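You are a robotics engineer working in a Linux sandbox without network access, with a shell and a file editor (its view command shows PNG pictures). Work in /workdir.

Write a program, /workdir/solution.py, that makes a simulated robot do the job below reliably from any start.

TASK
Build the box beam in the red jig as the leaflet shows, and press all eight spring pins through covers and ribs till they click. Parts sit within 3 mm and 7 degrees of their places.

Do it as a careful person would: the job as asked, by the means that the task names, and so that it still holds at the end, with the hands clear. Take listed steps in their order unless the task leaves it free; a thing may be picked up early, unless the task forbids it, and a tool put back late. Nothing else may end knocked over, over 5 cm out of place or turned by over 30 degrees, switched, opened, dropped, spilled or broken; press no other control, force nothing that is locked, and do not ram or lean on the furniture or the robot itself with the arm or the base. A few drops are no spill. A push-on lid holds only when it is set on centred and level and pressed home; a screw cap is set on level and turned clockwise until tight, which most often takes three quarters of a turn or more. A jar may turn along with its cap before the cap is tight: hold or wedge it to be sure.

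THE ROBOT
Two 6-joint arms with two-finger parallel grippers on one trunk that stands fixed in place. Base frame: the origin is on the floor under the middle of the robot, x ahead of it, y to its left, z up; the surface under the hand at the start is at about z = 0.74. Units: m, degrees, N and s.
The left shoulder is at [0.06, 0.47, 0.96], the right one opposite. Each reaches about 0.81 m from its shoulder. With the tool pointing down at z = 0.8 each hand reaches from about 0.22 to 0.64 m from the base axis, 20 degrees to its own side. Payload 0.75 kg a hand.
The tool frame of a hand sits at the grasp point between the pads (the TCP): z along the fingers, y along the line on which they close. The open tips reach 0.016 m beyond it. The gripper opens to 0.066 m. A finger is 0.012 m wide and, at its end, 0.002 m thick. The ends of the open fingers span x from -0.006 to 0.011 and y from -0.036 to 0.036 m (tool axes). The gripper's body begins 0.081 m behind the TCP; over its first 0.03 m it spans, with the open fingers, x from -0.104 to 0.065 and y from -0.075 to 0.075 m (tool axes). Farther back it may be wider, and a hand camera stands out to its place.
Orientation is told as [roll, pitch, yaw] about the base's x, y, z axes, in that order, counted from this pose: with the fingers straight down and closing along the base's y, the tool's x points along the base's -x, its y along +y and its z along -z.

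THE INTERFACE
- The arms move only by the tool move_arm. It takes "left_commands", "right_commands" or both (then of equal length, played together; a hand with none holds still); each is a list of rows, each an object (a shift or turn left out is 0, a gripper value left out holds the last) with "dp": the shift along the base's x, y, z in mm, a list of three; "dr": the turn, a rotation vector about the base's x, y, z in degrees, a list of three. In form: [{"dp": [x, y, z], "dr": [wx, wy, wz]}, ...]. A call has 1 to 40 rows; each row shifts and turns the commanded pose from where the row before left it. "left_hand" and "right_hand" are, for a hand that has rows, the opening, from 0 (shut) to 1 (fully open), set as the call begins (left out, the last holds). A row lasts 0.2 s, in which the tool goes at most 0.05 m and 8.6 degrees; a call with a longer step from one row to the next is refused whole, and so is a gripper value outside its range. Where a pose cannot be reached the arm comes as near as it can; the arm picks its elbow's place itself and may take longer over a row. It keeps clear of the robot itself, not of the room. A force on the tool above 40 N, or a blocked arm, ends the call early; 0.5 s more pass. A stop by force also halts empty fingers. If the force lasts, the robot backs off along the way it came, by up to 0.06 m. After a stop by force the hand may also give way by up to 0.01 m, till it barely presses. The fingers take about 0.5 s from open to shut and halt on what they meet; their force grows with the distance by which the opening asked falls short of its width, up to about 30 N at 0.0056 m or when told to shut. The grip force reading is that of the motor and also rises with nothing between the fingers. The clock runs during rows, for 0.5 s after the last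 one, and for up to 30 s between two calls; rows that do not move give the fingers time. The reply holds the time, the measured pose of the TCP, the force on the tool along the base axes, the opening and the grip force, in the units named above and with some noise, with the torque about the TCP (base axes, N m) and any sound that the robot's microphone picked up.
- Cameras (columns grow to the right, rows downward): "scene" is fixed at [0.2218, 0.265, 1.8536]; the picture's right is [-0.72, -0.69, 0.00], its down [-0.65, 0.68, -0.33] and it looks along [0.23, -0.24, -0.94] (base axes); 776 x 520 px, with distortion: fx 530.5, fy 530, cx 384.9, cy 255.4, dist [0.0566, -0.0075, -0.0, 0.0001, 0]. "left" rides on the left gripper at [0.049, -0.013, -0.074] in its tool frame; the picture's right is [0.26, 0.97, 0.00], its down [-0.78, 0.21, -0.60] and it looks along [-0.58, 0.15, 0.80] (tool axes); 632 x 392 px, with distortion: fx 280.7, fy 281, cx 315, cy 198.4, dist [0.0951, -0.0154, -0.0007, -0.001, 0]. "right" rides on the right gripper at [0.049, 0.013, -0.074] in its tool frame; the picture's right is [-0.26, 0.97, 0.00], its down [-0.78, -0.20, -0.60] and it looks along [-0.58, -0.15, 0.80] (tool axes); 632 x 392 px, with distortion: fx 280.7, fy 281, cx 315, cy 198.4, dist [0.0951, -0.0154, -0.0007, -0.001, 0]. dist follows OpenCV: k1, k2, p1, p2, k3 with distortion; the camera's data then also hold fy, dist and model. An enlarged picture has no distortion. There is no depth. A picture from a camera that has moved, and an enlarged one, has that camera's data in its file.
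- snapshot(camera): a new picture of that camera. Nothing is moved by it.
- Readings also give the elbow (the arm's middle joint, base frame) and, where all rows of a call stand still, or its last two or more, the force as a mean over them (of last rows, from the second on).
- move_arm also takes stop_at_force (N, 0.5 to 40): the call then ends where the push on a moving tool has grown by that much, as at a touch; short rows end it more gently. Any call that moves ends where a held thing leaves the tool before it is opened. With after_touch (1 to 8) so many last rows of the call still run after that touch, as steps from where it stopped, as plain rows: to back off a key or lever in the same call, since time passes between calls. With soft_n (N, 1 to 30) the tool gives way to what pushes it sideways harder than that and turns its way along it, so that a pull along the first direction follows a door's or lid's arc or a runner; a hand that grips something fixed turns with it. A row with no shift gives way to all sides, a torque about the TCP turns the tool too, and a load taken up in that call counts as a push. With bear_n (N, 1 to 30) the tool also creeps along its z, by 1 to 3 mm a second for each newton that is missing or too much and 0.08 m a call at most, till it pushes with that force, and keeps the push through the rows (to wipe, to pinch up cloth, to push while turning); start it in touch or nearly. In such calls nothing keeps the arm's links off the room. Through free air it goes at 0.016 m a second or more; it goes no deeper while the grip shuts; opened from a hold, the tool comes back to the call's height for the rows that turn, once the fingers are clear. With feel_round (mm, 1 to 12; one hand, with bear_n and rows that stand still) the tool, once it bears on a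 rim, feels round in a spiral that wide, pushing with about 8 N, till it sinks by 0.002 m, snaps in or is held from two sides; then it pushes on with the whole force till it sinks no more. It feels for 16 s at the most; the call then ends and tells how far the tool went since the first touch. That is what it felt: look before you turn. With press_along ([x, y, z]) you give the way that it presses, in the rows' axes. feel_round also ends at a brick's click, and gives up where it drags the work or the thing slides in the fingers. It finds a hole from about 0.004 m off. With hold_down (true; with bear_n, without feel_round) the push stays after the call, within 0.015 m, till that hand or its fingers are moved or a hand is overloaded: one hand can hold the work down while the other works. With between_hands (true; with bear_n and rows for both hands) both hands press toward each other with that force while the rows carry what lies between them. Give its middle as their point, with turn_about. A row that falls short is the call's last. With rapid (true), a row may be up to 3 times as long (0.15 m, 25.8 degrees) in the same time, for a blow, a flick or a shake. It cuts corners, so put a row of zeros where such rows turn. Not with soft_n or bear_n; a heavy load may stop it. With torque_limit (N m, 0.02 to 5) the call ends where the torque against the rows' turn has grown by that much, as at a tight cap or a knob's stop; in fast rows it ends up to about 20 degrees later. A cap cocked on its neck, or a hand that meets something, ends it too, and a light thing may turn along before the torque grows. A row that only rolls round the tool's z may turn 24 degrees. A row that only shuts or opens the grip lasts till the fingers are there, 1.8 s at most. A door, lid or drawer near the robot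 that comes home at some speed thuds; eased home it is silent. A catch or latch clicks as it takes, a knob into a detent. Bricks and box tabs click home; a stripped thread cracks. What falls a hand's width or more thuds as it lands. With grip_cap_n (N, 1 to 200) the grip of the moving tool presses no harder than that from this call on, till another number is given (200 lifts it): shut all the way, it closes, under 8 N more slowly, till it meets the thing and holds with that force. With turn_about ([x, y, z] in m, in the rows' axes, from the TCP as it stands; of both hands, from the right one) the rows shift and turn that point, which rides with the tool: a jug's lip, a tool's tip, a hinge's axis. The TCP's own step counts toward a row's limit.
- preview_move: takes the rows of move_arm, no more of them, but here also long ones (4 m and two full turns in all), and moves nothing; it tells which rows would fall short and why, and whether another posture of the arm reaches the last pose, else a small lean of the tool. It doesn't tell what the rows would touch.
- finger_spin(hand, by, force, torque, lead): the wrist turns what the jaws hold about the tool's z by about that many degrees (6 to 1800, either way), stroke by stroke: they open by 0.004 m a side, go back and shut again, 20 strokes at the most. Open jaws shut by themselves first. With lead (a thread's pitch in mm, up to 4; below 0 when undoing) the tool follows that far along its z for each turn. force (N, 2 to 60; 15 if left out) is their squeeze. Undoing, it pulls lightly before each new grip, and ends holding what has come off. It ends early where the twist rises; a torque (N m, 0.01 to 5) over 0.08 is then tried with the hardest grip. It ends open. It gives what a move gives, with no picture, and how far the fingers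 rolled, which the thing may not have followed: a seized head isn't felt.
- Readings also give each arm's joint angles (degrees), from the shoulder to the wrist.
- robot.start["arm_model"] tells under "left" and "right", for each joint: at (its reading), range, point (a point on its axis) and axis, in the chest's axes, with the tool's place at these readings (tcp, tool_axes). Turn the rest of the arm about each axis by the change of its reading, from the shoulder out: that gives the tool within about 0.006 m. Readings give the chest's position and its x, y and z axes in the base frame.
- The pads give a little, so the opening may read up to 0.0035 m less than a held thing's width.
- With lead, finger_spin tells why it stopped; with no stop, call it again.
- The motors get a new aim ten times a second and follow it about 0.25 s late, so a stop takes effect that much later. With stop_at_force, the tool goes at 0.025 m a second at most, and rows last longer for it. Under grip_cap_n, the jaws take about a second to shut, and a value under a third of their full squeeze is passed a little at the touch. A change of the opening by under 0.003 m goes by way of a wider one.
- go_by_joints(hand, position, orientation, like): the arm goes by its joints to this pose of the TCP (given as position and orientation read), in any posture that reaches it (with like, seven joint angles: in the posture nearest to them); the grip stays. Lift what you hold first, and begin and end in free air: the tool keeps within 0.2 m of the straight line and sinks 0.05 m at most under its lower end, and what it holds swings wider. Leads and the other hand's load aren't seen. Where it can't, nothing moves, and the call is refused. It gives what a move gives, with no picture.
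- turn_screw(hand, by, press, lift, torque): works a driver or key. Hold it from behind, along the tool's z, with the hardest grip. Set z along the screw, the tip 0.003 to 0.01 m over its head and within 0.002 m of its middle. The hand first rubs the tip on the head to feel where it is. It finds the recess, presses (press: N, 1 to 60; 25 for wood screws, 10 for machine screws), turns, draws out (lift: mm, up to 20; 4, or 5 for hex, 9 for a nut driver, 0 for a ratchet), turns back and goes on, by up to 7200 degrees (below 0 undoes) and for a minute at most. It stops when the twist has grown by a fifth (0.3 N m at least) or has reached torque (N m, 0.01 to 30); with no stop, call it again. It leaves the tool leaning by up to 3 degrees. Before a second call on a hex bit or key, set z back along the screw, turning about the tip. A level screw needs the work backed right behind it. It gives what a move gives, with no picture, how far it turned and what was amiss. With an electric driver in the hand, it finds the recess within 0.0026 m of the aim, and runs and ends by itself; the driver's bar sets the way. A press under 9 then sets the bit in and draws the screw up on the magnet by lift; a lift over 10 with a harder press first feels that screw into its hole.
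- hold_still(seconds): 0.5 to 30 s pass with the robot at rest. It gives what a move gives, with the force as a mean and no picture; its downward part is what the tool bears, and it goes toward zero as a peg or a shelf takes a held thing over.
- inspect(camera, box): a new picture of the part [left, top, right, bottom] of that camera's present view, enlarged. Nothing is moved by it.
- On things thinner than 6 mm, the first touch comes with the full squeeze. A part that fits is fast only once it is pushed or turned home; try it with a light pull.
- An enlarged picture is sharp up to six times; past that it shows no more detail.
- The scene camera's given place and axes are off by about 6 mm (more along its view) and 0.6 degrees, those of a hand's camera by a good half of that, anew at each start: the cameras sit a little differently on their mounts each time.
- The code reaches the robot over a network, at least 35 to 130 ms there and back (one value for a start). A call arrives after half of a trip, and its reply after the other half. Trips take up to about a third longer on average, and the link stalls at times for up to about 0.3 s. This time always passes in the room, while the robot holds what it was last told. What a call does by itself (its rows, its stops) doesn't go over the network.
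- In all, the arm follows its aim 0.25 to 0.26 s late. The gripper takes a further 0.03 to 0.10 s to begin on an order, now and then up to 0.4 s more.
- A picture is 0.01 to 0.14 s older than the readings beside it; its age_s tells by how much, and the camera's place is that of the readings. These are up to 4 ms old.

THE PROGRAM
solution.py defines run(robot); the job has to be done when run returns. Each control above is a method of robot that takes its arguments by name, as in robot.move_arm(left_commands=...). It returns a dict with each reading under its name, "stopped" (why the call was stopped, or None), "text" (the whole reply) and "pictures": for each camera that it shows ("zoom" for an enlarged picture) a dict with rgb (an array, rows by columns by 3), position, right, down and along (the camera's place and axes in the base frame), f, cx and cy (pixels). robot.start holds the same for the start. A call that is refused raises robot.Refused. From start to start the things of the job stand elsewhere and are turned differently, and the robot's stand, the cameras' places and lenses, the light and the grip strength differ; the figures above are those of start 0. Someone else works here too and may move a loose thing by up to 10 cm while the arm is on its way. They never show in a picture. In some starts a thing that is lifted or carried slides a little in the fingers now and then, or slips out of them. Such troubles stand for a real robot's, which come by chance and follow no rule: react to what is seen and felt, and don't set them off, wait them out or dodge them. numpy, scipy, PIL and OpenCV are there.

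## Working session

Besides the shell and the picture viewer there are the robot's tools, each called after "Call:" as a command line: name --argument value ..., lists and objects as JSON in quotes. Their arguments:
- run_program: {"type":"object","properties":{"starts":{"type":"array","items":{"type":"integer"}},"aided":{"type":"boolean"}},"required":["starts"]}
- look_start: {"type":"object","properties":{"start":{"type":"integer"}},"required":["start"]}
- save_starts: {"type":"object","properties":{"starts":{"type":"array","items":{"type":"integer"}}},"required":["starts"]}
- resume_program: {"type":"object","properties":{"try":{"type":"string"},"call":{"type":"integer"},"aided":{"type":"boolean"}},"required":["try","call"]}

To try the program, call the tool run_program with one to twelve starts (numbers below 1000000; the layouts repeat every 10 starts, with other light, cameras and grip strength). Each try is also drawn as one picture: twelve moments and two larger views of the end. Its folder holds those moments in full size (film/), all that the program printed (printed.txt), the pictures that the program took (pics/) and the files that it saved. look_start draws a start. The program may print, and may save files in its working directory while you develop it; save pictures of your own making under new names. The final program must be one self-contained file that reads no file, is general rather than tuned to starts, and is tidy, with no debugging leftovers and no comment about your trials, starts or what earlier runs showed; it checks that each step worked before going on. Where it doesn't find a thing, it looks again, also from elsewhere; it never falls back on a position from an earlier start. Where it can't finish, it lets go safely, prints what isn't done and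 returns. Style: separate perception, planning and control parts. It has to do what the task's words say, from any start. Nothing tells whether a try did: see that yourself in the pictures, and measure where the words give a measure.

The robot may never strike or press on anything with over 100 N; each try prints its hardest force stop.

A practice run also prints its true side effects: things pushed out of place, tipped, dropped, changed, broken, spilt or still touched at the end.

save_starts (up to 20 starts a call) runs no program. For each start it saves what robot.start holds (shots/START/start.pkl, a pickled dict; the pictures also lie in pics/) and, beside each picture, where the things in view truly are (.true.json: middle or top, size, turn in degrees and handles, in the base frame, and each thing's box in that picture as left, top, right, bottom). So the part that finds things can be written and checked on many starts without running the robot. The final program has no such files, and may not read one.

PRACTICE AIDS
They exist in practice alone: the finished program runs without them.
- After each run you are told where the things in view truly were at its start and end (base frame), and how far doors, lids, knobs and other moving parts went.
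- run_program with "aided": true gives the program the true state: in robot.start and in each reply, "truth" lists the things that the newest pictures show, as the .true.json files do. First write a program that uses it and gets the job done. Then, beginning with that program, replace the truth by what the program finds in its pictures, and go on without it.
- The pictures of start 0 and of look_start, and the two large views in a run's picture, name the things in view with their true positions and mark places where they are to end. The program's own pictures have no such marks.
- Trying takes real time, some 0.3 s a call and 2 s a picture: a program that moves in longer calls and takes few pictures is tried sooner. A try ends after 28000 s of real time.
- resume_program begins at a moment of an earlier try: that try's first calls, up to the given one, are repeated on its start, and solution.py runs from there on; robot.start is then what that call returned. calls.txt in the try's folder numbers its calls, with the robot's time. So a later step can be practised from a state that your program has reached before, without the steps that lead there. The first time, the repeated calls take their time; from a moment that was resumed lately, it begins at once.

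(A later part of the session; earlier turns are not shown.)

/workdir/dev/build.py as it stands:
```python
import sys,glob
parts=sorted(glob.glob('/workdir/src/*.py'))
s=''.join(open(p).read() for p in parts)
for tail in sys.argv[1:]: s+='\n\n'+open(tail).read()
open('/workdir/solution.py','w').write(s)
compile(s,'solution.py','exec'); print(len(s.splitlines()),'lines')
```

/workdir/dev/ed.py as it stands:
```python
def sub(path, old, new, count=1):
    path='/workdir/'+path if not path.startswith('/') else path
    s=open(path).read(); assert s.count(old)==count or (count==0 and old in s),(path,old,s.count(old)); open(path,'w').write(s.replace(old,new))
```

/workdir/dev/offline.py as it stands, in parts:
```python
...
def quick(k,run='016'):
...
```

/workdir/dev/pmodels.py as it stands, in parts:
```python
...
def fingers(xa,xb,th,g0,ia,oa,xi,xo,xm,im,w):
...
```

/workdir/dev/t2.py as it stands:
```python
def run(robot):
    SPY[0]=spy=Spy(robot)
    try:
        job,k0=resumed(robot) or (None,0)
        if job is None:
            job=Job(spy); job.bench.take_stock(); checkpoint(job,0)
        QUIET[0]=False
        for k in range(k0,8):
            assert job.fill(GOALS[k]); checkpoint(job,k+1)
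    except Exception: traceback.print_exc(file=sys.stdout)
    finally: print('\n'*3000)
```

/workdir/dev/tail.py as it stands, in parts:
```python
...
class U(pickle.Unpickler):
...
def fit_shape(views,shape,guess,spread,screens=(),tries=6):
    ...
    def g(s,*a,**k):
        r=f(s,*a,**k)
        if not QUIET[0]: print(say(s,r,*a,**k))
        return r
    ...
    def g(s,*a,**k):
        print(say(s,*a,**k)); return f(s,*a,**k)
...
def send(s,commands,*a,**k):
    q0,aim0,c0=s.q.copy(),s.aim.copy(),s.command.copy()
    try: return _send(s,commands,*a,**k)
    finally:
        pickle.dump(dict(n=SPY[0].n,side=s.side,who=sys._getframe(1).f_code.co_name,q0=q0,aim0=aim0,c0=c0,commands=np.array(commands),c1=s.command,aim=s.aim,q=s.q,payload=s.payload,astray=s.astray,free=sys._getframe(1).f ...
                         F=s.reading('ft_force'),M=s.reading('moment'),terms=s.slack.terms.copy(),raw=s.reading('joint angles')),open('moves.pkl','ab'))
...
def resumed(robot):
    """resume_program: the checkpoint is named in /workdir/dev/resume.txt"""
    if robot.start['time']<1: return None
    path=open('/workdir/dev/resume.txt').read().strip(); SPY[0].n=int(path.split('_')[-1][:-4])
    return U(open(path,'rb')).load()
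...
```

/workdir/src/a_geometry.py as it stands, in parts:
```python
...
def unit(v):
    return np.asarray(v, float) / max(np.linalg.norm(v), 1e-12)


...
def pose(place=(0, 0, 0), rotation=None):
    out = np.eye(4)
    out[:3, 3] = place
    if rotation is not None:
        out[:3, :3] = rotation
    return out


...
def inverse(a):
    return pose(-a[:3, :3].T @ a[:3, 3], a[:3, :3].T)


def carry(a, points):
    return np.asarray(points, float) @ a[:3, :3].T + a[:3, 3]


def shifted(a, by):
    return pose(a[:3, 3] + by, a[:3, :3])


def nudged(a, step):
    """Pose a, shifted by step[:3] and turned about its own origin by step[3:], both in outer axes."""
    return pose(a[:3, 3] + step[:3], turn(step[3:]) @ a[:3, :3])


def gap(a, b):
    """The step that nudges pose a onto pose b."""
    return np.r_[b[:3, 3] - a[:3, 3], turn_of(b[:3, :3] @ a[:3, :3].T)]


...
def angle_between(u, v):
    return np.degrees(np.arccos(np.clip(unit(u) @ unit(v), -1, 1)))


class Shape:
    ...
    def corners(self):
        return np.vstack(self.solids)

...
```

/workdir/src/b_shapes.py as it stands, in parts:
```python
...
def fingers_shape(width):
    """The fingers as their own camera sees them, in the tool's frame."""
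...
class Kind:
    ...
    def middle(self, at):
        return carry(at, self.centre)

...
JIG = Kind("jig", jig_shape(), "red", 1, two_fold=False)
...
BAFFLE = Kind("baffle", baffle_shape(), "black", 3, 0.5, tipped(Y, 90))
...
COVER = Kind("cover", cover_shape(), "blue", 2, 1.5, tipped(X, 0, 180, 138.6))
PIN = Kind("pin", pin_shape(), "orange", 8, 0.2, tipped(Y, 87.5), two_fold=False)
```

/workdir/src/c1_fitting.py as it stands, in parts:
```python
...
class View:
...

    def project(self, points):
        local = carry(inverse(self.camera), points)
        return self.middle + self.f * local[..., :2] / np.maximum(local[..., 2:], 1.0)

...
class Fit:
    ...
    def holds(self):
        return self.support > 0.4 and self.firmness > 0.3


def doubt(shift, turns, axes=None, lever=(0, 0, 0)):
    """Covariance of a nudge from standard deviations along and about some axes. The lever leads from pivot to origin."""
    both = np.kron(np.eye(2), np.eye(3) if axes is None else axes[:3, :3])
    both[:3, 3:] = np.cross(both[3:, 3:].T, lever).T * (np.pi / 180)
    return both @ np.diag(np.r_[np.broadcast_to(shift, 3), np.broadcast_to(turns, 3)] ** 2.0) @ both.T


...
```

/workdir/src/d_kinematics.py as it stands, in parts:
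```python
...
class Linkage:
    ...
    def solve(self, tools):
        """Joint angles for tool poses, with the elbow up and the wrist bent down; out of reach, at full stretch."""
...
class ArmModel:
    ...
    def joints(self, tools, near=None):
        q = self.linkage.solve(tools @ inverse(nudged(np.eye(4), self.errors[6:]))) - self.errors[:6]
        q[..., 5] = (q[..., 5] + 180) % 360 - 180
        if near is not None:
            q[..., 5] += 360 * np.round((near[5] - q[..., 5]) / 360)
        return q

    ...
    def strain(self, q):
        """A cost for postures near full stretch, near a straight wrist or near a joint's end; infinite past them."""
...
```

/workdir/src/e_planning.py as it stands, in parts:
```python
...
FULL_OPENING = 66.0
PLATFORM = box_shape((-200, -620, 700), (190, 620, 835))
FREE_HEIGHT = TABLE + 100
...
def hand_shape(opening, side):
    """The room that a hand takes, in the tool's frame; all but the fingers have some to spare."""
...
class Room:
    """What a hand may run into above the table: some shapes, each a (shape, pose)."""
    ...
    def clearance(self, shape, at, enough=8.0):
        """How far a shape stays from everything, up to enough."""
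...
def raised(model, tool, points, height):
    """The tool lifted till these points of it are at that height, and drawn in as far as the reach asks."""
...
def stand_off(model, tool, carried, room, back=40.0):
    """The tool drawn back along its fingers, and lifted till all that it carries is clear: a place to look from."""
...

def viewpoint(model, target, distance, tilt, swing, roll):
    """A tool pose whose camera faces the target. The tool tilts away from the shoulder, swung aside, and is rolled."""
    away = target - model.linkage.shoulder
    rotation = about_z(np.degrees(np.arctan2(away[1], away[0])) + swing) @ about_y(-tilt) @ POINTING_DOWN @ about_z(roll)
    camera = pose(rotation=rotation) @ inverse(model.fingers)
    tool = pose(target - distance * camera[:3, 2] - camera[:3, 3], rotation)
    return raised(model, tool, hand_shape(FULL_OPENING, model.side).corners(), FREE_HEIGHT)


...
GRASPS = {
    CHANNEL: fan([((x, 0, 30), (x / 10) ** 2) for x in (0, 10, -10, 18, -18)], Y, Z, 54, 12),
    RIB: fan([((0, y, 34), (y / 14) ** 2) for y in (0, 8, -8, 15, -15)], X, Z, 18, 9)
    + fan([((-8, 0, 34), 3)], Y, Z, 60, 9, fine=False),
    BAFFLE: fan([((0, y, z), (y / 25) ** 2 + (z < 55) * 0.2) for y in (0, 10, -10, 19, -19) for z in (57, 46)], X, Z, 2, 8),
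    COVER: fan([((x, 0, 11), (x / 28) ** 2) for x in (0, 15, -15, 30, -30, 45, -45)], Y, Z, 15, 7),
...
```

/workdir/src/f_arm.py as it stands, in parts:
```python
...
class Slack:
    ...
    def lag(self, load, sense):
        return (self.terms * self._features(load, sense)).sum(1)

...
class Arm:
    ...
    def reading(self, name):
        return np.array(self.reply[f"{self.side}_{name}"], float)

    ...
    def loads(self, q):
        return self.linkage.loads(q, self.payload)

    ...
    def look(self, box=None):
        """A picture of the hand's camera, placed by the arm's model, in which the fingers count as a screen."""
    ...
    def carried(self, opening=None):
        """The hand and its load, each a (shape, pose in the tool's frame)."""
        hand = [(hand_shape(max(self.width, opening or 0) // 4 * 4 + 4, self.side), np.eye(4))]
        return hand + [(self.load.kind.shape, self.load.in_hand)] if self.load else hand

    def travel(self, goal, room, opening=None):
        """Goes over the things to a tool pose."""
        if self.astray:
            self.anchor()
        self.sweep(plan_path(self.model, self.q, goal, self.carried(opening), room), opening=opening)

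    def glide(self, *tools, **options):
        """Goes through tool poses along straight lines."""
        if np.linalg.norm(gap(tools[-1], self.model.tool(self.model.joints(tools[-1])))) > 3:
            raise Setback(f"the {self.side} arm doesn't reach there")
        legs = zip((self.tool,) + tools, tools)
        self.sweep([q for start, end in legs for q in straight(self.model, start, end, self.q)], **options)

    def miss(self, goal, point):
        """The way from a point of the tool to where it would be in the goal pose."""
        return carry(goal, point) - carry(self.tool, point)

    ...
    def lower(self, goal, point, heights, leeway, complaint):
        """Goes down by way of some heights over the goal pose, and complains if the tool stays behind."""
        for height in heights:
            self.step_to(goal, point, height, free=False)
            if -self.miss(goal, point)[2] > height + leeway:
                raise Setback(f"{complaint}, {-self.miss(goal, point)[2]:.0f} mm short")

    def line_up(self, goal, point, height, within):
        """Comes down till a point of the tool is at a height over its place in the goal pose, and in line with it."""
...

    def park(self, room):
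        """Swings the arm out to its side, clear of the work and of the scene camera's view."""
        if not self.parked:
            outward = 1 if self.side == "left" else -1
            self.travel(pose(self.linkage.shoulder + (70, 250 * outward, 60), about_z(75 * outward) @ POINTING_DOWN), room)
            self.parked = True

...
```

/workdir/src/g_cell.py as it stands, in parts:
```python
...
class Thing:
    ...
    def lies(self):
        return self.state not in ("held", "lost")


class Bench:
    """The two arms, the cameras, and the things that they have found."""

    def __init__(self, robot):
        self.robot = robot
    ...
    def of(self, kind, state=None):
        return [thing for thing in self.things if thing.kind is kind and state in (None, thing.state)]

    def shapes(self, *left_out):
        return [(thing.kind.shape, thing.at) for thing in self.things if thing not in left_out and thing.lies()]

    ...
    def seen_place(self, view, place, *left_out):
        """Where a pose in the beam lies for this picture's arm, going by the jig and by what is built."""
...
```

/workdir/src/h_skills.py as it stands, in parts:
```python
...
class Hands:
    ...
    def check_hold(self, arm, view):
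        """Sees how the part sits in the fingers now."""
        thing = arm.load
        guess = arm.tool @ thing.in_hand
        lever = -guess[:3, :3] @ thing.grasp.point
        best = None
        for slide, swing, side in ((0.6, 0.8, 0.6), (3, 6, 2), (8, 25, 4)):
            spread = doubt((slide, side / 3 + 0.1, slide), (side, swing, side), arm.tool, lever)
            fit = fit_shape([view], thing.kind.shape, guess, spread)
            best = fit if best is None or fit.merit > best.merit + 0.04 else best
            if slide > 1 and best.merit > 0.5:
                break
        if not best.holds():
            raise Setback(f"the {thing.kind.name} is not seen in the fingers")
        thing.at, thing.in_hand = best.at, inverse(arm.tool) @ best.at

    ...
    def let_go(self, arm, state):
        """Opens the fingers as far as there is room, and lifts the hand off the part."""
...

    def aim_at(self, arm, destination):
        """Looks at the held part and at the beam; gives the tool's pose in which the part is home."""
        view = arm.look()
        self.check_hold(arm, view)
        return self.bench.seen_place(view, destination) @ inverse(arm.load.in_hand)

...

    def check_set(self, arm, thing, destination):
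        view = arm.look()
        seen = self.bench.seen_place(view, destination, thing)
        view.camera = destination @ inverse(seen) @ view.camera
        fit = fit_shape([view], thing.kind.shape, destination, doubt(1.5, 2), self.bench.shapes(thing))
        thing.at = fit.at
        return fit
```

```bash
cd /workdir && python3 - <<'EOF'
import sys; sys.path.insert(0,'/workdir/dev')
from ed import sub
s=open('src/h_skills.py').read()
i=s.index('    def aim_at(self'); j=s.index('    def check_set(self')
s=s[:i]+'''    def look_across(self, holder, destination):
        """The other hand looks at a part that is held over its place, from a side that the holder's camera lacks."""
        bench, thing, other = self.bench, holder.load, self.bench.arms[holder.side == "left"]
        room = Room(bench.shapes() + [(PLATFORM, np.eye(4))] + [(shape, holder.tool @ at) for shape, at in holder.carried()])
        tool = side_view(other.model, thing.kind.middle(thing.at), holder.tool, room)
        if tool is None:
            return
        other.travel(tool, room, FULL_OPENING)
        view = other.look()
        correction = destination @ inverse(bench.seen_place(view, destination))
        close = other.look(view.box_round(thing.kind.shape, thing.at, 3))
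        close.camera = correction @ close.camera
        spread = thing.slip_doubt(holder.tool, 4, 8, 1.5) + doubt(0.8, 0.3)
        fit = fit_shape([close], thing.kind.shape, thing.at, spread, [(fingers_shape(holder.width), holder.tool)])
        other.park(room)
        if fit.holds():
            thing.at, thing.in_hand = fit.at, inverse(holder.tool) @ fit.at

    def aim_at(self, arm, destination):
        """Looks at the held part and at the beam; gives the part's place as this arm has to aim at it."""
        view = arm.look()
        self.check_hold(arm, view)
        return self.bench.seen_place(view, destination)

    def build_in(self, arm, goal, destination):
        bench, thing = self.bench, arm.load
        above = shifted(destination @ inverse(thing.in_hand), (goal.rise + 10) * Z)
        arm.travel(stand_off(arm.model, above, arm.carried(), bench.room(), 25), bench.room())
        before, place = thing.in_hand, self.aim_at(arm, destination)
        if thing.kind is BAFFLE:
            self.look_across(arm, destination)
            place = self.aim_at(arm, destination)
        if np.linalg.norm(gap(before, thing.in_hand)) > 6:
            return False
        {COVER: self.slip_in, PIN: self.plug_in}.get(thing.kind, self.lower_in)(arm, goal, place, destination)
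        self.let_go(arm, "set")
        self.check_set(arm, thing, destination)
        return True

    def lower_in(self, arm, goal, place, destination):
        """Lowers a channel, rib or baffle between its guides."""
        thing = arm.load
        arm.line_up(place @ inverse(thing.in_hand), thing.in_hand[:3, 3], goal.rise + 3, 1.0)
        tool, foot = self.aim_at(arm, destination) @ inverse(thing.in_hand), thing.in_hand[:3, 3]
        arm.lower(tool, foot, [h for h in (36, 19, 8) if h < goal.rise], 4, f"the {thing.kind.name} is held up")
        arm.lower(tool, foot, [0], 8, f"the {thing.kind.name} is held up")

    def slip_in(self, arm, goal, place, destination):
        """A cover has no lead-in. It goes in askew and leans on the middle baffle, then on the near wall."""
        thing = arm.load
        inward = destination[:3, 0] * np.sign((self.bench.of(JIG)[0].at - destination)[:3, 3] @ destination[:3, 0])
        near = destination[:3, 1] * -np.sign(destination[0, 1])

        def askew(along, aside, pitch, roll):
            step = np.r_[along * inward + aside * near, np.cross(Z, pitch * inward + roll * near)]
            return nudged(place, step) @ inverse(thing.in_hand)

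        arm.line_up(askew(-3, -2, 5, 6), thing.in_hand[:3, 3], 41, 1.5)
        place, foot = self.aim_at(arm, destination), thing.in_hand[:3, 3]
        arm.lower(askew(-3, -2, 5, 6), foot, (34, 28), 3, "the cover doesn't get past the middle baffle")
        arm.lower(askew(0.8, -2, 5, 6), foot, (26, 18), 3, "the cover doesn't get past the end baffle")
        arm.glide(shifted(askew(0, -2, 0, 6), 13 * Z), free=False)
        place, foot = self.aim_at(arm, destination), thing.in_hand[:3, 3]
        arm.lower(askew(0, -2, 0, 6), foot, (10, 6), 2, "the cover doesn't get past the near wall")
        arm.lower(askew(0, 3, 0, 6), foot, (4.5, 2.5), 3, "the cover doesn't get down on the ribs")

    def plug_in(self, arm, goal, place, destination):
        thing = arm.load
        arm.line_up(place @ inverse(thing.in_hand), thing.in_hand[:3, 3], goal.rise + 4, 0.8)
        tool, tip = self.aim_at(arm, destination) @ inverse(thing.in_hand), thing.in_hand[:3, 3]
        arm.lower(tool, tip, (8, 4, 0), 3, "the pin doesn't find its hole")
        for force in (3, 6, 10, 14, 18, 23):
            arm.press(force)
            print("   press", force, -arm.miss(tool, tip), arm.reading("ft_force"))
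            if "click" in arm.reply["text"]:
                break
        arm.press(0)

'''+s[j:]
s=s.replace('''        lever = -guess[:3, :3] @ thing.grasp.point
''','').replace('''            spread = doubt((slide, side / 3 + 0.1, slide), (side, swing, side), arm.tool, lever)
            fit = fit_shape([view], thing.kind.shape, guess, spread)
            best = fit if best is None or fit.merit > best.merit + 0.04 else best''','''            fit = fit_shape([view], thing.kind.shape, guess, thing.slip_doubt(arm.tool, slide, swing, side))
            best = fit if best is None or fit.merit > best.merit + 0.04 and fit.differs_from(best) else best''')
open('src/h_skills.py','w').write(s)
sub('src/c1_fitting.py','''        return self.support > 0.4 and self.firmness > 0.3
''','''        return self.support > 0.4 and self.firmness > 0.3

    def differs_from(self, other):
        away = gap(other.at, self.at)
        return away @ np.linalg.solve(self.spread + other.spread, away) > 9
''')
sub('src/c1_fitting.py','''    def project(self, points):''','''    def box_round(self, shape, at, zoom):
        """The box of an enlarged picture that has a shape in its middle."""
        pixels = self.project(carry(at, shape.corners())).clip(0, self.size)
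        size = self.size * np.clip(((np.ptp(pixels, axis=0) + 30) / self.size).max(), 1 / zoom, 1)
        corner = np.clip((pixels.min(0) + pixels.max(0) - size) / 2, 0, self.size - size)
        return np.r_[corner, corner + size].astype(int).tolist()

    def project(self, points):''')
sub('src/g_cell.py','''        return self.state not in ("held", "lost")
''','''        return self.state not in ("held", "lost")

    def slip_doubt(self, tool, slide, swing, side):
        """Doubt about a held part, which may slide and swing between the pads, but only a little across them."""
        lever = -(tool @ self.in_hand)[:3, :3] @ self.grasp.point
        return doubt((slide, side / 3 + 0.1, slide), (side, swing, side), tool, lever)
''')
sub('src/e_planning.py','''def viewpoint(model, target, distance, tilt, swing, roll):
    """A tool pose whose camera faces the target. The tool tilts away from the shoulder, swung aside, and is rolled."""''','''def viewpoint(model, target, distance, tilt, swing, roll, high=0.0):
    """A tool pose whose camera faces the target, or has it high in its picture, over the fingers.

    The tool tilts away from the shoulder, is swung aside, and is rolled.
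    """''')
sub('src/e_planning.py','''    tool = pose(target - distance * camera[:3, 2] - camera[:3, 3], rotation)
    return raised(model, tool, hand_shape(FULL_OPENING, model.side).corners(), FREE_HEIGHT)
''','''    tool = pose(target - distance * unit(camera[:3, 2] - high * camera[:3, 1]) - camera[:3, 3], rotation)
    return raised(model, tool, hand_shape(FULL_OPENING, model.side).corners(), FREE_HEIGHT)


def side_view(model, target, holder, room):
    """A tool pose whose camera sees what the other hand holds from as nearly along its closing line as can be."""
    choices = []
    for distance, tilt, swing, roll in itertools.product((240, 300, 380), (15, 30, 45, 60, 75), (-40, -20, 0, 20, 40), (-150, 150)):
        tool = viewpoint(model, target, distance, tilt, swing, roll, 0.3)
        camera = tool @ inverse(model.fingers)
        sight = target - camera[:3, 3]
        if angle_between(sight, camera[:3, 2] - 0.3 * camera[:3, 1]) < 12 and sight[2] < -0.3 * distance:
            cost = model.strain(model.joints(tool)) + distance / 200 + 5 * (1 - abs(unit(sight) @ holder[:3, 1]))
            choices.append((cost, len(choices), tool))
    hand = hand_shape(FULL_OPENING, model.side)
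    return next((tool for cost, _, tool in sorted(choices) if cost < 9 and room.clearance(hand, tool, 40) >= 40), None)
''')
sub('src/f_arm.py','''    def park(self, room):''','''    def press(self, force):
        """Pushes down with about this force (N), by aims that give each joint its share of it."""
        aim = self.q + self.slack.lag(self.linkage.loads(self.q, self.payload - force), np.eye(6)[1] * (force > 0))
        self.send([self.linkage.tool(step) for step in np.linspace(self.aim, aim, 4)[1:]])

    def park(self, room):''')
sub('dev/t2.py','range(k0,8)','range(k0,18)')
EOF
cat > /tmp/a.py <<'EOF'
import sys; sys.path.insert(0,'/workdir/dev')
from offline import *
for k in (0,1,7,9):
    b=quick(k); C=b.of(JIG)[0].at@pose((0,0,10))
    for x,h in ((128,0),(0,0),(0,1),(-128,1)):
        at=C@pose((x,0,80)); o=b.arms[1-h].model; g=GRASPS[BAFFLE][6]; tool=at@g.tool
        t0=time.time(); t=side_view(o,BAFFLE.middle(at),tool,Room(b.shapes()+[(hand_shape(4,'left'),tool)]))
        if t is None: print(k,x,h,None); continue
        s=BAFFLE.middle(at)-(t@inverse(o.fingers))[:3,3]
        print(k,x,h,t[:3,3].round(),o.joints(t).round(),'dist %.0f off-normal %.0f'%(np.linalg.norm(s),np.degrees(np.arccos(abs(unit(s)@at[:3,0])))),'%.2fs'%(time.time()-t0))
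EOF
python3 /tmp/a.py; python3 dev/build.py dev/tail.py dev/t2.py
```

```text
0 128 0 [542.  48. 952.] [ 37.  49.  63.  95.  37. 105.] dist 300 off-normal 29 0.24s
0 0 0 [591. -78. 952.] [ 20.  53.  53.  82.  67. 109.] dist 300 off-normal 32 0.17s
0 0 1 [542. 255. 930.] [ 4. 33. 99. 90. 68. 85.] dist 244 off-normal 30 0.06s
0 -128 1 [565. 128. 930.] [18. 44. 77. 88. 64. 97.] dist 244 off-normal 32 0.11s
1 128 0 [543.  -6. 931.] [ 28.  55.  55.  86.  61. 104.] dist 240 off-normal 34 0.15s
1 0 0 [ 527. -137.  931.] [16. 38. 88. 93. 64. 86.] dist 240 off-normal 31 0.09s
1 0 1 [530. 201. 954.] [10. 34. 91. 82. 71. 85.] dist 300 off-normal 31 0.08s
1 -128 1 [537.  19. 930.] [29. 52. 61. 82. 62. 99.] dist 242 off-normal 35 0.14s
7 128 0 [ 574. -105.  930.] [ 18.  47.  71.  89.  64. 101.] dist 243 off-normal 31 0.12s
7 0 0 [ 557. -287.  953.] [-2. 32. 94. 87. 73. 91.] dist 300 off-normal 29 0.07s
7 0 1 [593.  98. 952.] [ 20.  51.  59.  79.  66. 104.] dist 300 off-normal 32 0.14s
7 -128 1 [547. -80. 930.] [ 41.  56.  54.  90.  32. 106.] dist 243 off-normal 30 0.22s
9 128 0 [546. -52. 962.] [26. 47. 65. 82. 61. 43.] dist 300 off-normal 34 0.16s
9 0 0 [ 560. -134.  930.] [18. 43. 80. 87. 62. 91.] dist 244 off-normal 32 0.09s
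9 0 1 [564. 200. 947.] [ 8. 38. 85. 89. 68. 92.] dist 300 off-normal 29 0.09s
9 -128 1 [586.  69. 947.] [ 20.  54.  54.  85.  65. 109.] dist 300 off-normal 32 0.15s
2158 lines
```

```bash
cd /workdir; ls; wc -l src/* dev/*; cat dev/resume.txt
```

```text
dev
pics
runs
shots
solution.py
src
start0
   211 src/a_geometry.py
   159 src/b_shapes.py
   274 src/c1_fitting.py
   160 src/c2_survey.py
   188 src/d_kinematics.py
   394 src/e_planning.py
   224 src/f_arm.py
   182 src/g_cell.py
   205 src/h_skills.py
    64 src/i_job.py
    36 dev/base0.py
    43 dev/base1.py
     6 dev/build.py
    32 dev/caldims.py
    15 dev/check_survey.py
    11 dev/ck.py
     3 dev/ed.py
    11 dev/mont.py
     6 dev/moves.py
    18 dev/offline.py
   128 dev/params.json
    88 dev/pmodels.py
     1 dev/resume.txt
     3 dev/show.sh
    11 dev/t2.py
    82 dev/tail.py
     6 dev/things0.pkl
     7 dev/things1.pkl
     1 dev/things2.pkl
     4 dev/things3.pkl
     4 dev/things4.pkl
     8 dev/things5.pkl
     0 dev/things6.pkl
     4 dev/things7.pkl
     5 dev/things8.pkl
     7 dev/things9.pkl
    19 dev/vis.py
  2620 total
/workdir/runs/029_start1/ck_245.pkl
```

```bash
cd /workdir; cat src/a_geometry.py src/b_shapes.py
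```

```text
"""Builds the box beam in the red jig: channel, ribs, baffles, covers and spring pins.

Lengths are millimetres and angles degrees unless a name says otherwise. A pose is a 4 x 4 matrix.
The file has four parts: geometry, perception, planning and control; the job itself comes last.
"""
import functools
import itertools

import cv2
import numpy as np
from scipy.spatial import ConvexHull
from scipy.spatial.transform import Rotation

cv2.setNumThreads(1)

# ======================================================================================
# GEOMETRY: poses and the shapes of the things
# ======================================================================================

X, Y, Z = np.eye(3)
TABLE = 740.0
POINTING_DOWN = np.diag([-1.0, 1.0, -1.0])


def unit(v):
    return np.asarray(v, float) / max(np.linalg.norm(v), 1e-12)


def turn(vector):
    """Rotation matrix of a rotation vector in degrees."""
    return cv2.Rodrigues(np.radians(np.asarray(vector, float)))[0]


def turn_of(rotation):
    return Rotation.from_matrix(rotation[:3, :3]).as_rotvec(degrees=True)


def pose(place=(0, 0, 0), rotation=None):
    out = np.eye(4)
    out[:3, 3] = place
    if rotation is not None:
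        out[:3, :3] = rotation
    return out


def level_pose(place, yaw):
    return pose(place, turn(yaw * Z))


def inverse(a):
    return pose(-a[:3, :3].T @ a[:3, 3], a[:3, :3].T)


def carry(a, points):
    return np.asarray(points, float) @ a[:3, :3].T + a[:3, 3]


def shifted(a, by):
    return pose(a[:3, 3] + by, a[:3, :3])


def nudged(a, step):
    """Pose a, shifted by step[:3] and turned about its own origin by step[3:], both in outer axes."""
    return pose(a[:3, 3] + step[:3], turn(step[3:]) @ a[:3, :3])


def gap(a, b):
    """The step that nudges pose a onto pose b."""
    return np.r_[b[:3, 3] - a[:3, 3], turn_of(b[:3, :3] @ a[:3, :3].T)]


def yaw_of(a):
    return np.degrees(np.arctan2(a[1, 0], a[0, 0]))


def angle_between(u, v):
    return np.degrees(np.arccos(np.clip(unit(u) @ unit(v), -1, 1)))


class Shape:
    """A rigid thing: the edges that a camera can see, and convex solids that hide and collide."""

    def __init__(self):
        self.edges = np.zeros((0, 2, 3))
        self.solids = []
        self._planes = self._ridges = None

    @staticmethod
    def lift(outline, axis, at):
        return np.insert(np.asarray(outline, float), axis, at, axis=1)

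    def line(self, points, closed=False):
        points = np.asarray(points, float)
        pairs = np.stack([points, np.roll(points, -1, 0)], 1)
        self.edges = np.concatenate([self.edges, pairs if closed else pairs[:-1]])

    def solid(self, outline, axis, low, high):
        self.solids.append(np.vstack([self.lift(outline, axis, low), self.lift(outline, axis, high)]))

    def prism(self, outline, axis, low, high, convex=True):
        """The outline, drawn in the two other axes, pulled along the given axis."""
        near, far = self.lift(outline, axis, low), self.lift(outline, axis, high)
        self.line(near, True)
        self.line(far, True)
        self.edges = np.concatenate([self.edges, np.stack([near, far], 1)])
        if convex:
            self.solid(outline, axis, low, high)

    def ring(self, middle, radius, axis, at):
        angles = np.arange(16) * np.pi / 8
        self.line(self.lift(np.asarray(middle) + radius * np.c_[np.cos(angles), np.sin(angles)], axis, at), True)

    def planes(self):
        """For each solid the planes of its faces, padded to one length: (solids, faces, 4)."""
        if self._planes is None:
            faces = [np.unique(ConvexHull(s).equations.round(5), axis=0) for s in self.solids]
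            most = max(len(f) for f in faces)
            self._planes = np.array([np.vstack([f, f[:1].repeat(most - len(f), 0)]) for f in faces], np.float32)
        return self._planes

    def corners(self):
        return np.vstack(self.solids)

    def ridges(self):
        """Points along the edges of the solids."""
        if self._ridges is None:
            points = []
            for solid in self.solids:
                hull = ConvexHull(solid)
                for face, others, plane in zip(hull.simplices, hull.neighbors, hull.equations):
                    for k in np.flatnonzero(hull.equations[others, :3] @ plane[:3] < 0.999):
                        a, b = solid[np.sort(np.delete(face, k))]
                        length = np.linalg.norm(b - a)
                        points.append(np.linspace(a, b, int(length / (2.5 if length < 190 else 6)) + 2))
            points = np.vstack(points)
            self._ridges = points[np.unique(np.rint(points / 1.2), axis=0, return_index=True)[1]]
        return self._ridges

    def edges_from(self, eye):
        return self.edges

    def heights(self, at, places):
        """How high the solids reach over places on the table, given the shape's pose."""
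        planes = self.planes().astype(float)
        normals = planes[..., :3] @ at[:3, :3].T
        level = normals[..., :2] @ (places - at[:2, 3]).T + planes[..., 3:]
        crossing = -level / np.where(np.abs(normals[..., 2:]) < 1e-4, 1e-4, normals[..., 2:])
        tops = np.where(normals[..., 2:] > -1e-4, crossing, np.inf).min(1)
        bottoms = np.where(normals[..., 2:] <= -1e-4, crossing, -np.inf).max(1)
        return np.where(tops > bottoms, tops + at[2, 3], TABLE).max(0)

    def hides(self, points, eye, margin):
        """Which points lie behind the solids, grown by margin, as seen from eye (all in own axes)."""
        planes = self.planes()
        at_point = planes[..., :3] @ points.T.astype(np.float32) + (planes[..., 3:] - np.float32(margin))
        at_eye = planes[..., :3] @ eye.astype(np.float32)[:, None] + (planes[..., 3:] - np.float32(margin))
        slope = at_point - at_eye
        crossing = at_point / np.where(np.abs(slope) < 1e-6, np.float32(-1e-6), slope)
        enter = np.where(slope >= 1e-6, crossing, 0).max(1)
        leave = np.where(slope < 1e-6, crossing, 1).min(1)
        return (np.maximum(enter, 0) < np.minimum(leave, 1)).any(0)


class TurnedShape(Shape):
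    """A thing turned about its z axis from a profile of (height, radius); its outline moves with the eye."""

    def __init__(self, profile, rims):
        super().__init__()
        self.profile = np.array(profile, float)
        angles = np.arange(12) * np.pi / 6
        circle = np.c_[np.cos(angles), np.sin(angles)]
        for low, high in zip(self.profile, self.profile[1:]):
            if high[0] > low[0]:
                self.solids.append(np.vstack([self.lift(circle * r, 2, z) for z, r in (low, high)]))
        for height, radius in self.profile[list(rims)]:
            self.ring((0, 0), radius, 2, height)

    def edges_from(self, eye):
        reach, bearing = np.hypot(eye[0], eye[1]), np.arctan2(eye[1], eye[0])
        sides = []
        for (z0, r0), (z1, r1) in zip(self.profile, self.profile[1:]):
            if z1 > z0:
                cosine = (r0 + (r1 - r0) / (z1 - z0) * (eye[2] - z0)) / max(reach, 1e-6)
                for sign in (1, -1):
                    a = bearing + sign * np.arccos(np.clip(cosine, -1, 1))
                    sides.append([[r0 * np.cos(a), r0 * np.sin(a), z0], [r1 * np.cos(a), r1 * np.sin(a), z1]])
        return np.concatenate([self.edges, sides])


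def joined(parts):
    """One shape made of several, each a (shape, pose)."""
    whole = Shape()
    whole.edges = np.concatenate([carry(at, shape.edges) for shape, at in parts])
    whole.solids = [carry(at, solid) for shape, at in parts for solid in shape.solids]
    return whole


def rectangle(u0, u1, v0, v1):
    return [(u0, v0), (u1, v0), (u1, v1), (u0, v1)]


def mirrored(half):
    """A whole outline from its half with positive first coordinates."""
    return list(half) + [(-u, v) for u, v in reversed(half)]


def box_shape(low, high):
    shape = Shape()
    shape.prism(rectangle(low[0], high[0], low[1], high[1]), 2, low[2], high[2])
    return shape



RIB_NOTCHES, BAFFLE_NOTCHES = (-103, -25, 25, 103), (-128, 0, 128)
COVER_HOLES = [(x, y) for x in (-30, 30) for y in (-16.5, 16.5)]
RACK_SLOTS = [pose((x, 0, 6)) for x in (-40, 0, 40)]
PIN_SHOULDER, PIN_LENGTH = 12.8, 45.0


def channel_shape():
    shape, crest = Shape(), [(-135, 46)]
    for n in sorted(RIB_NOTCHES + BAFFLE_NOTCHES):
        crest += [(n - 3.4, 46), (n - 1.4, 43), (n - 1.4, 31), (n + 1.4, 31), (n + 1.4, 43), (n + 3.4, 46)]
    crest += [(135, 46)]
    teeth = [(-135, 31), (-135, 43)] + crest + [(135, 43), (135, 31)]
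    for side in (1, -1):
        for y, foot in ((27, 0), (25, 2)):
            shape.line(shape.lift([(-135, foot)] + crest + [(135, foot)], 1, side * y), True)
            shape.line([(side * 135, -y, foot), (side * 135, y, foot)])
        for x, z in crest:
            shape.line([(x, side * 27, z), (x, side * 25, z)])
        shape.solid(rectangle(-135, 135, 0, 31), 1, side * 27, side * 25)
        for first in range(0, len(teeth), 6):
            shape.solid(teeth[first:first + 6], 1, side * 27, side * 25)
    shape.solid(rectangle(-135, 135, -27, 27), 2, 0, 2)
    return shape


def web_shape(back, front, height):
    """The plate with two ears that ribs and baffles have in common."""
    shape, lower = Shape(), [(22.5, 0), (24.6, 2.6), (24.6, 29.5)]
    shape.prism(mirrored(lower + [(30, 29.5), (30, height)]), 0, back, front, convex=False)
    shape.solid(mirrored(lower), 0, back, front)
    shape.solid(rectangle(-30, 30, 29.5, height), 0, back, front)
    for x in (back, front):
        shape.ring((0, 18), 8.1, 0, x)
    return shape


def rib_shape():
    shape = web_shape(-9, -7, 38)
    shape.prism(rectangle(-7, 9, -24.55, 24.55), 2, 36, 38)
    shape.prism(rectangle(-7, 9, -22.5, 22.5), 2, 0, 1.6)
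    for y in (-16.5, 16.5):
        shape.ring((1, y), 2.6, 2, 38)
    return shape


def baffle_shape():
    shape = web_shape(-1, 1, 66)
    for x in (-1, 1):
        shape.ring((0, 57), 3.35, 0, x)
    return shape


def cover_shape():
    shape = Shape()
    shape.prism(mirrored([(5.5, 15), (5.5, 0), (24.5, 0), (24.5, 2), (7.5, 2), (7.5, 17)]), 0, -62.5, 62.5, convex=False)
    shape.solid(rectangle(-7.5, 7.5, 15, 17), 0, -62.5, 62.5)
    for side in (1, -1):
        shape.solid(rectangle(side * 5.5, side * 24.5, 0, 2), 0, -62.5, 62.5)
        shape.solid(rectangle(side * 5.5, side * 7.5, 0, 17), 0, -62.5, 62.5)
    for hole in COVER_HOLES:
        shape.ring(hole, 2.85, 2, 2)
    return shape


def pin_shape():
    return TurnedShape([(0, 0.7), (3.8, 2.1), (PIN_SHOULDER, 2.1), (PIN_SHOULDER, 6), (35.4, 6), (35.4, 7), (38.5, 7),
                        (38.5, 3.5), (PIN_LENGTH, 3.5)], rims=[0, 2, 3, 5, 6, 7, 8])


def jig_shape():
    shape = box_shape((-164.7, -54.75, 0.3), (164.7, 54.75, 9.1))
    shape.line(shape.lift(rectangle(-45.4, 45.4, 35.7, 50.2), 2, 10.1), True)
    for end in (1, -1):
        shape.prism([(end * x, z) for x, z in ((135.6, 10), (149, 10), (149, 22.25), (138.45, 22.25), (135.6, 17.4))],
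                    1, -26.95, 26.95)
        for side in (1, -1):
            shape.prism([(side * y, z) for y, z in ((27.55, 10), (43, 10), (43, 22.25), (30.4, 22.25), (27.55, 17.4))],
                        0, end * 105.1, end * 125)
            shape.ring((end * 155, side * 45), 3.5, 2, 10.2)
    return shape


def stand_shape(half_length, half_width, height, bolt, holes=()):
    """A plain block bolted to the table: the baffles' rack, or the pins' stand."""
    shape = box_shape((-half_length, -half_width, 0), (half_length, half_width, height))
    for signs in itertools.product((1, -1), repeat=2):
        shape.ring(np.multiply(signs, bolt), 3.4, 2, height + 0.5)
        for hole in holes:
            shape.ring(np.multiply(signs, hole), 2.6, 2, height)
    return shape


def fingers_shape(width):
    """The fingers as their own camera sees them, in the tool's frame."""
    shape, half = Shape(), width / 2 - 0.1
    for side in (1, -1):
        tip = np.array([(7.5, half, 16), (7.5, half + 1.5, 16), (-2.5, half + 1.5, 16), (-2.5, half, 16)]) * [1, side, 1]
        root = np.array([(18, half + 3.7, -34), (18.5, half + 20.6, -34),
                         (-19, half + 20.6, -34), (-19, half + 4.5, -34)]) * [1, side, 1]
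        shape.line(tip, True)
        for a, b in zip(tip, root):
            shape.line([a, a + 0.8 * (b - a)])
        shape.solids.append(np.vstack([tip, root]))
        shape.solids.append(np.vstack([root, [(x, side * (half + y), -64) for x in (-27, 27) for y in (5, 25)],
                                       [(27, side * (half + y), -45) for y in (5, 22)]]))
    return shape


def leaflet_shape():
    """The leaflet's stand, from the middle of its lower edge; it leans back along x."""
    shape = Shape()
    shape.line([(152, -211, 264), (0, -211, 0), (0, 211, 0), (152, 211, 264)])
    shape.solid([(0, 0), (152, 264), (190, 0)], 1, -211, 211)
    return shape


class Kind:
    """A sort of thing. Its rests are the ways it can lie on the table, its twins the turns that leave it alike."""

    def __init__(self, name, shape, colour, count=1, weight=0.0, rests=(np.eye(4),), two_fold=True):
        self.name, self.shape, self.colour, self.count, self.weight = name, shape, colour, count, weight
        self.twins = [np.eye(4)] + [level_pose((0, 0, 0), 180)] * two_fold
        self.rests = []
        for rest in rests:
            corners = carry(rest, shape.corners())
            self.rests.append(shifted(rest, -np.r_[(corners.min(0) + corners.max(0))[:2] / 2, corners[:, 2].min()]))
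        self.centre = (shape.corners().min(0) + shape.corners().max(0)) / 2

    def middle(self, at):
        return carry(at, self.centre)

    def tidy(self, at):
        """A pin looks alike however it is rolled; it is given the roll that keeps its y axis level."""
        if not isinstance(self.shape, TurnedShape) or abs(at[2, 2]) > 0.98:
            return at
        level = unit(np.cross(Z, at[:3, 2]))
        return pose(at[:3, 3], np.c_[np.cross(level, at[:3, 2]), level, at[:3, 2]])

    def overlap(self, one, other):
        """Whether two poses are too near each other to belong to two things."""
        return np.linalg.norm(self.middle(one) - self.middle(other)) < 0.8 * np.ptp(self.shape.corners(), axis=0).min() + 1


def tipped(axis, *angles):
    return [pose(rotation=turn(angle * axis)) for angle in angles]


JIG = Kind("jig", jig_shape(), "red", 1, two_fold=False)
LEAFLET = Kind("leaflet", leaflet_shape(), "white", 1, two_fold=False)
RACK = Kind("rack", stand_shape(65.2, 20.2, 21.3, (56, 12)), "plain", 1)
PIN_STAND = Kind("pin stand", stand_shape(78, 40.2, 16, (75, 37), [(18, 20), (54, 20)]), "white", 1)
CHANNEL = Kind("channel", channel_shape(), "plain", 1, 5.8)
RIB = Kind("rib", rib_shape(), "gold", 4, 0.5, tipped(Y, 0, -90, 90, 180), two_fold=False)
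BAFFLE = Kind("baffle", baffle_shape(), "black", 3, 0.5, tipped(Y, 90))
FULL_RACK = Kind("full rack", joined([(RACK.shape, np.eye(4))] + [(BAFFLE.shape, slot) for slot in RACK_SLOTS]), "plain", 1)
COVER = Kind("cover", cover_shape(), "blue", 2, 1.5, tipped(X, 0, 180, 138.6))
PIN = Kind("pin", pin_shape(), "orange", 8, 0.2, tipped(Y, 87.5), two_fold=False)
```

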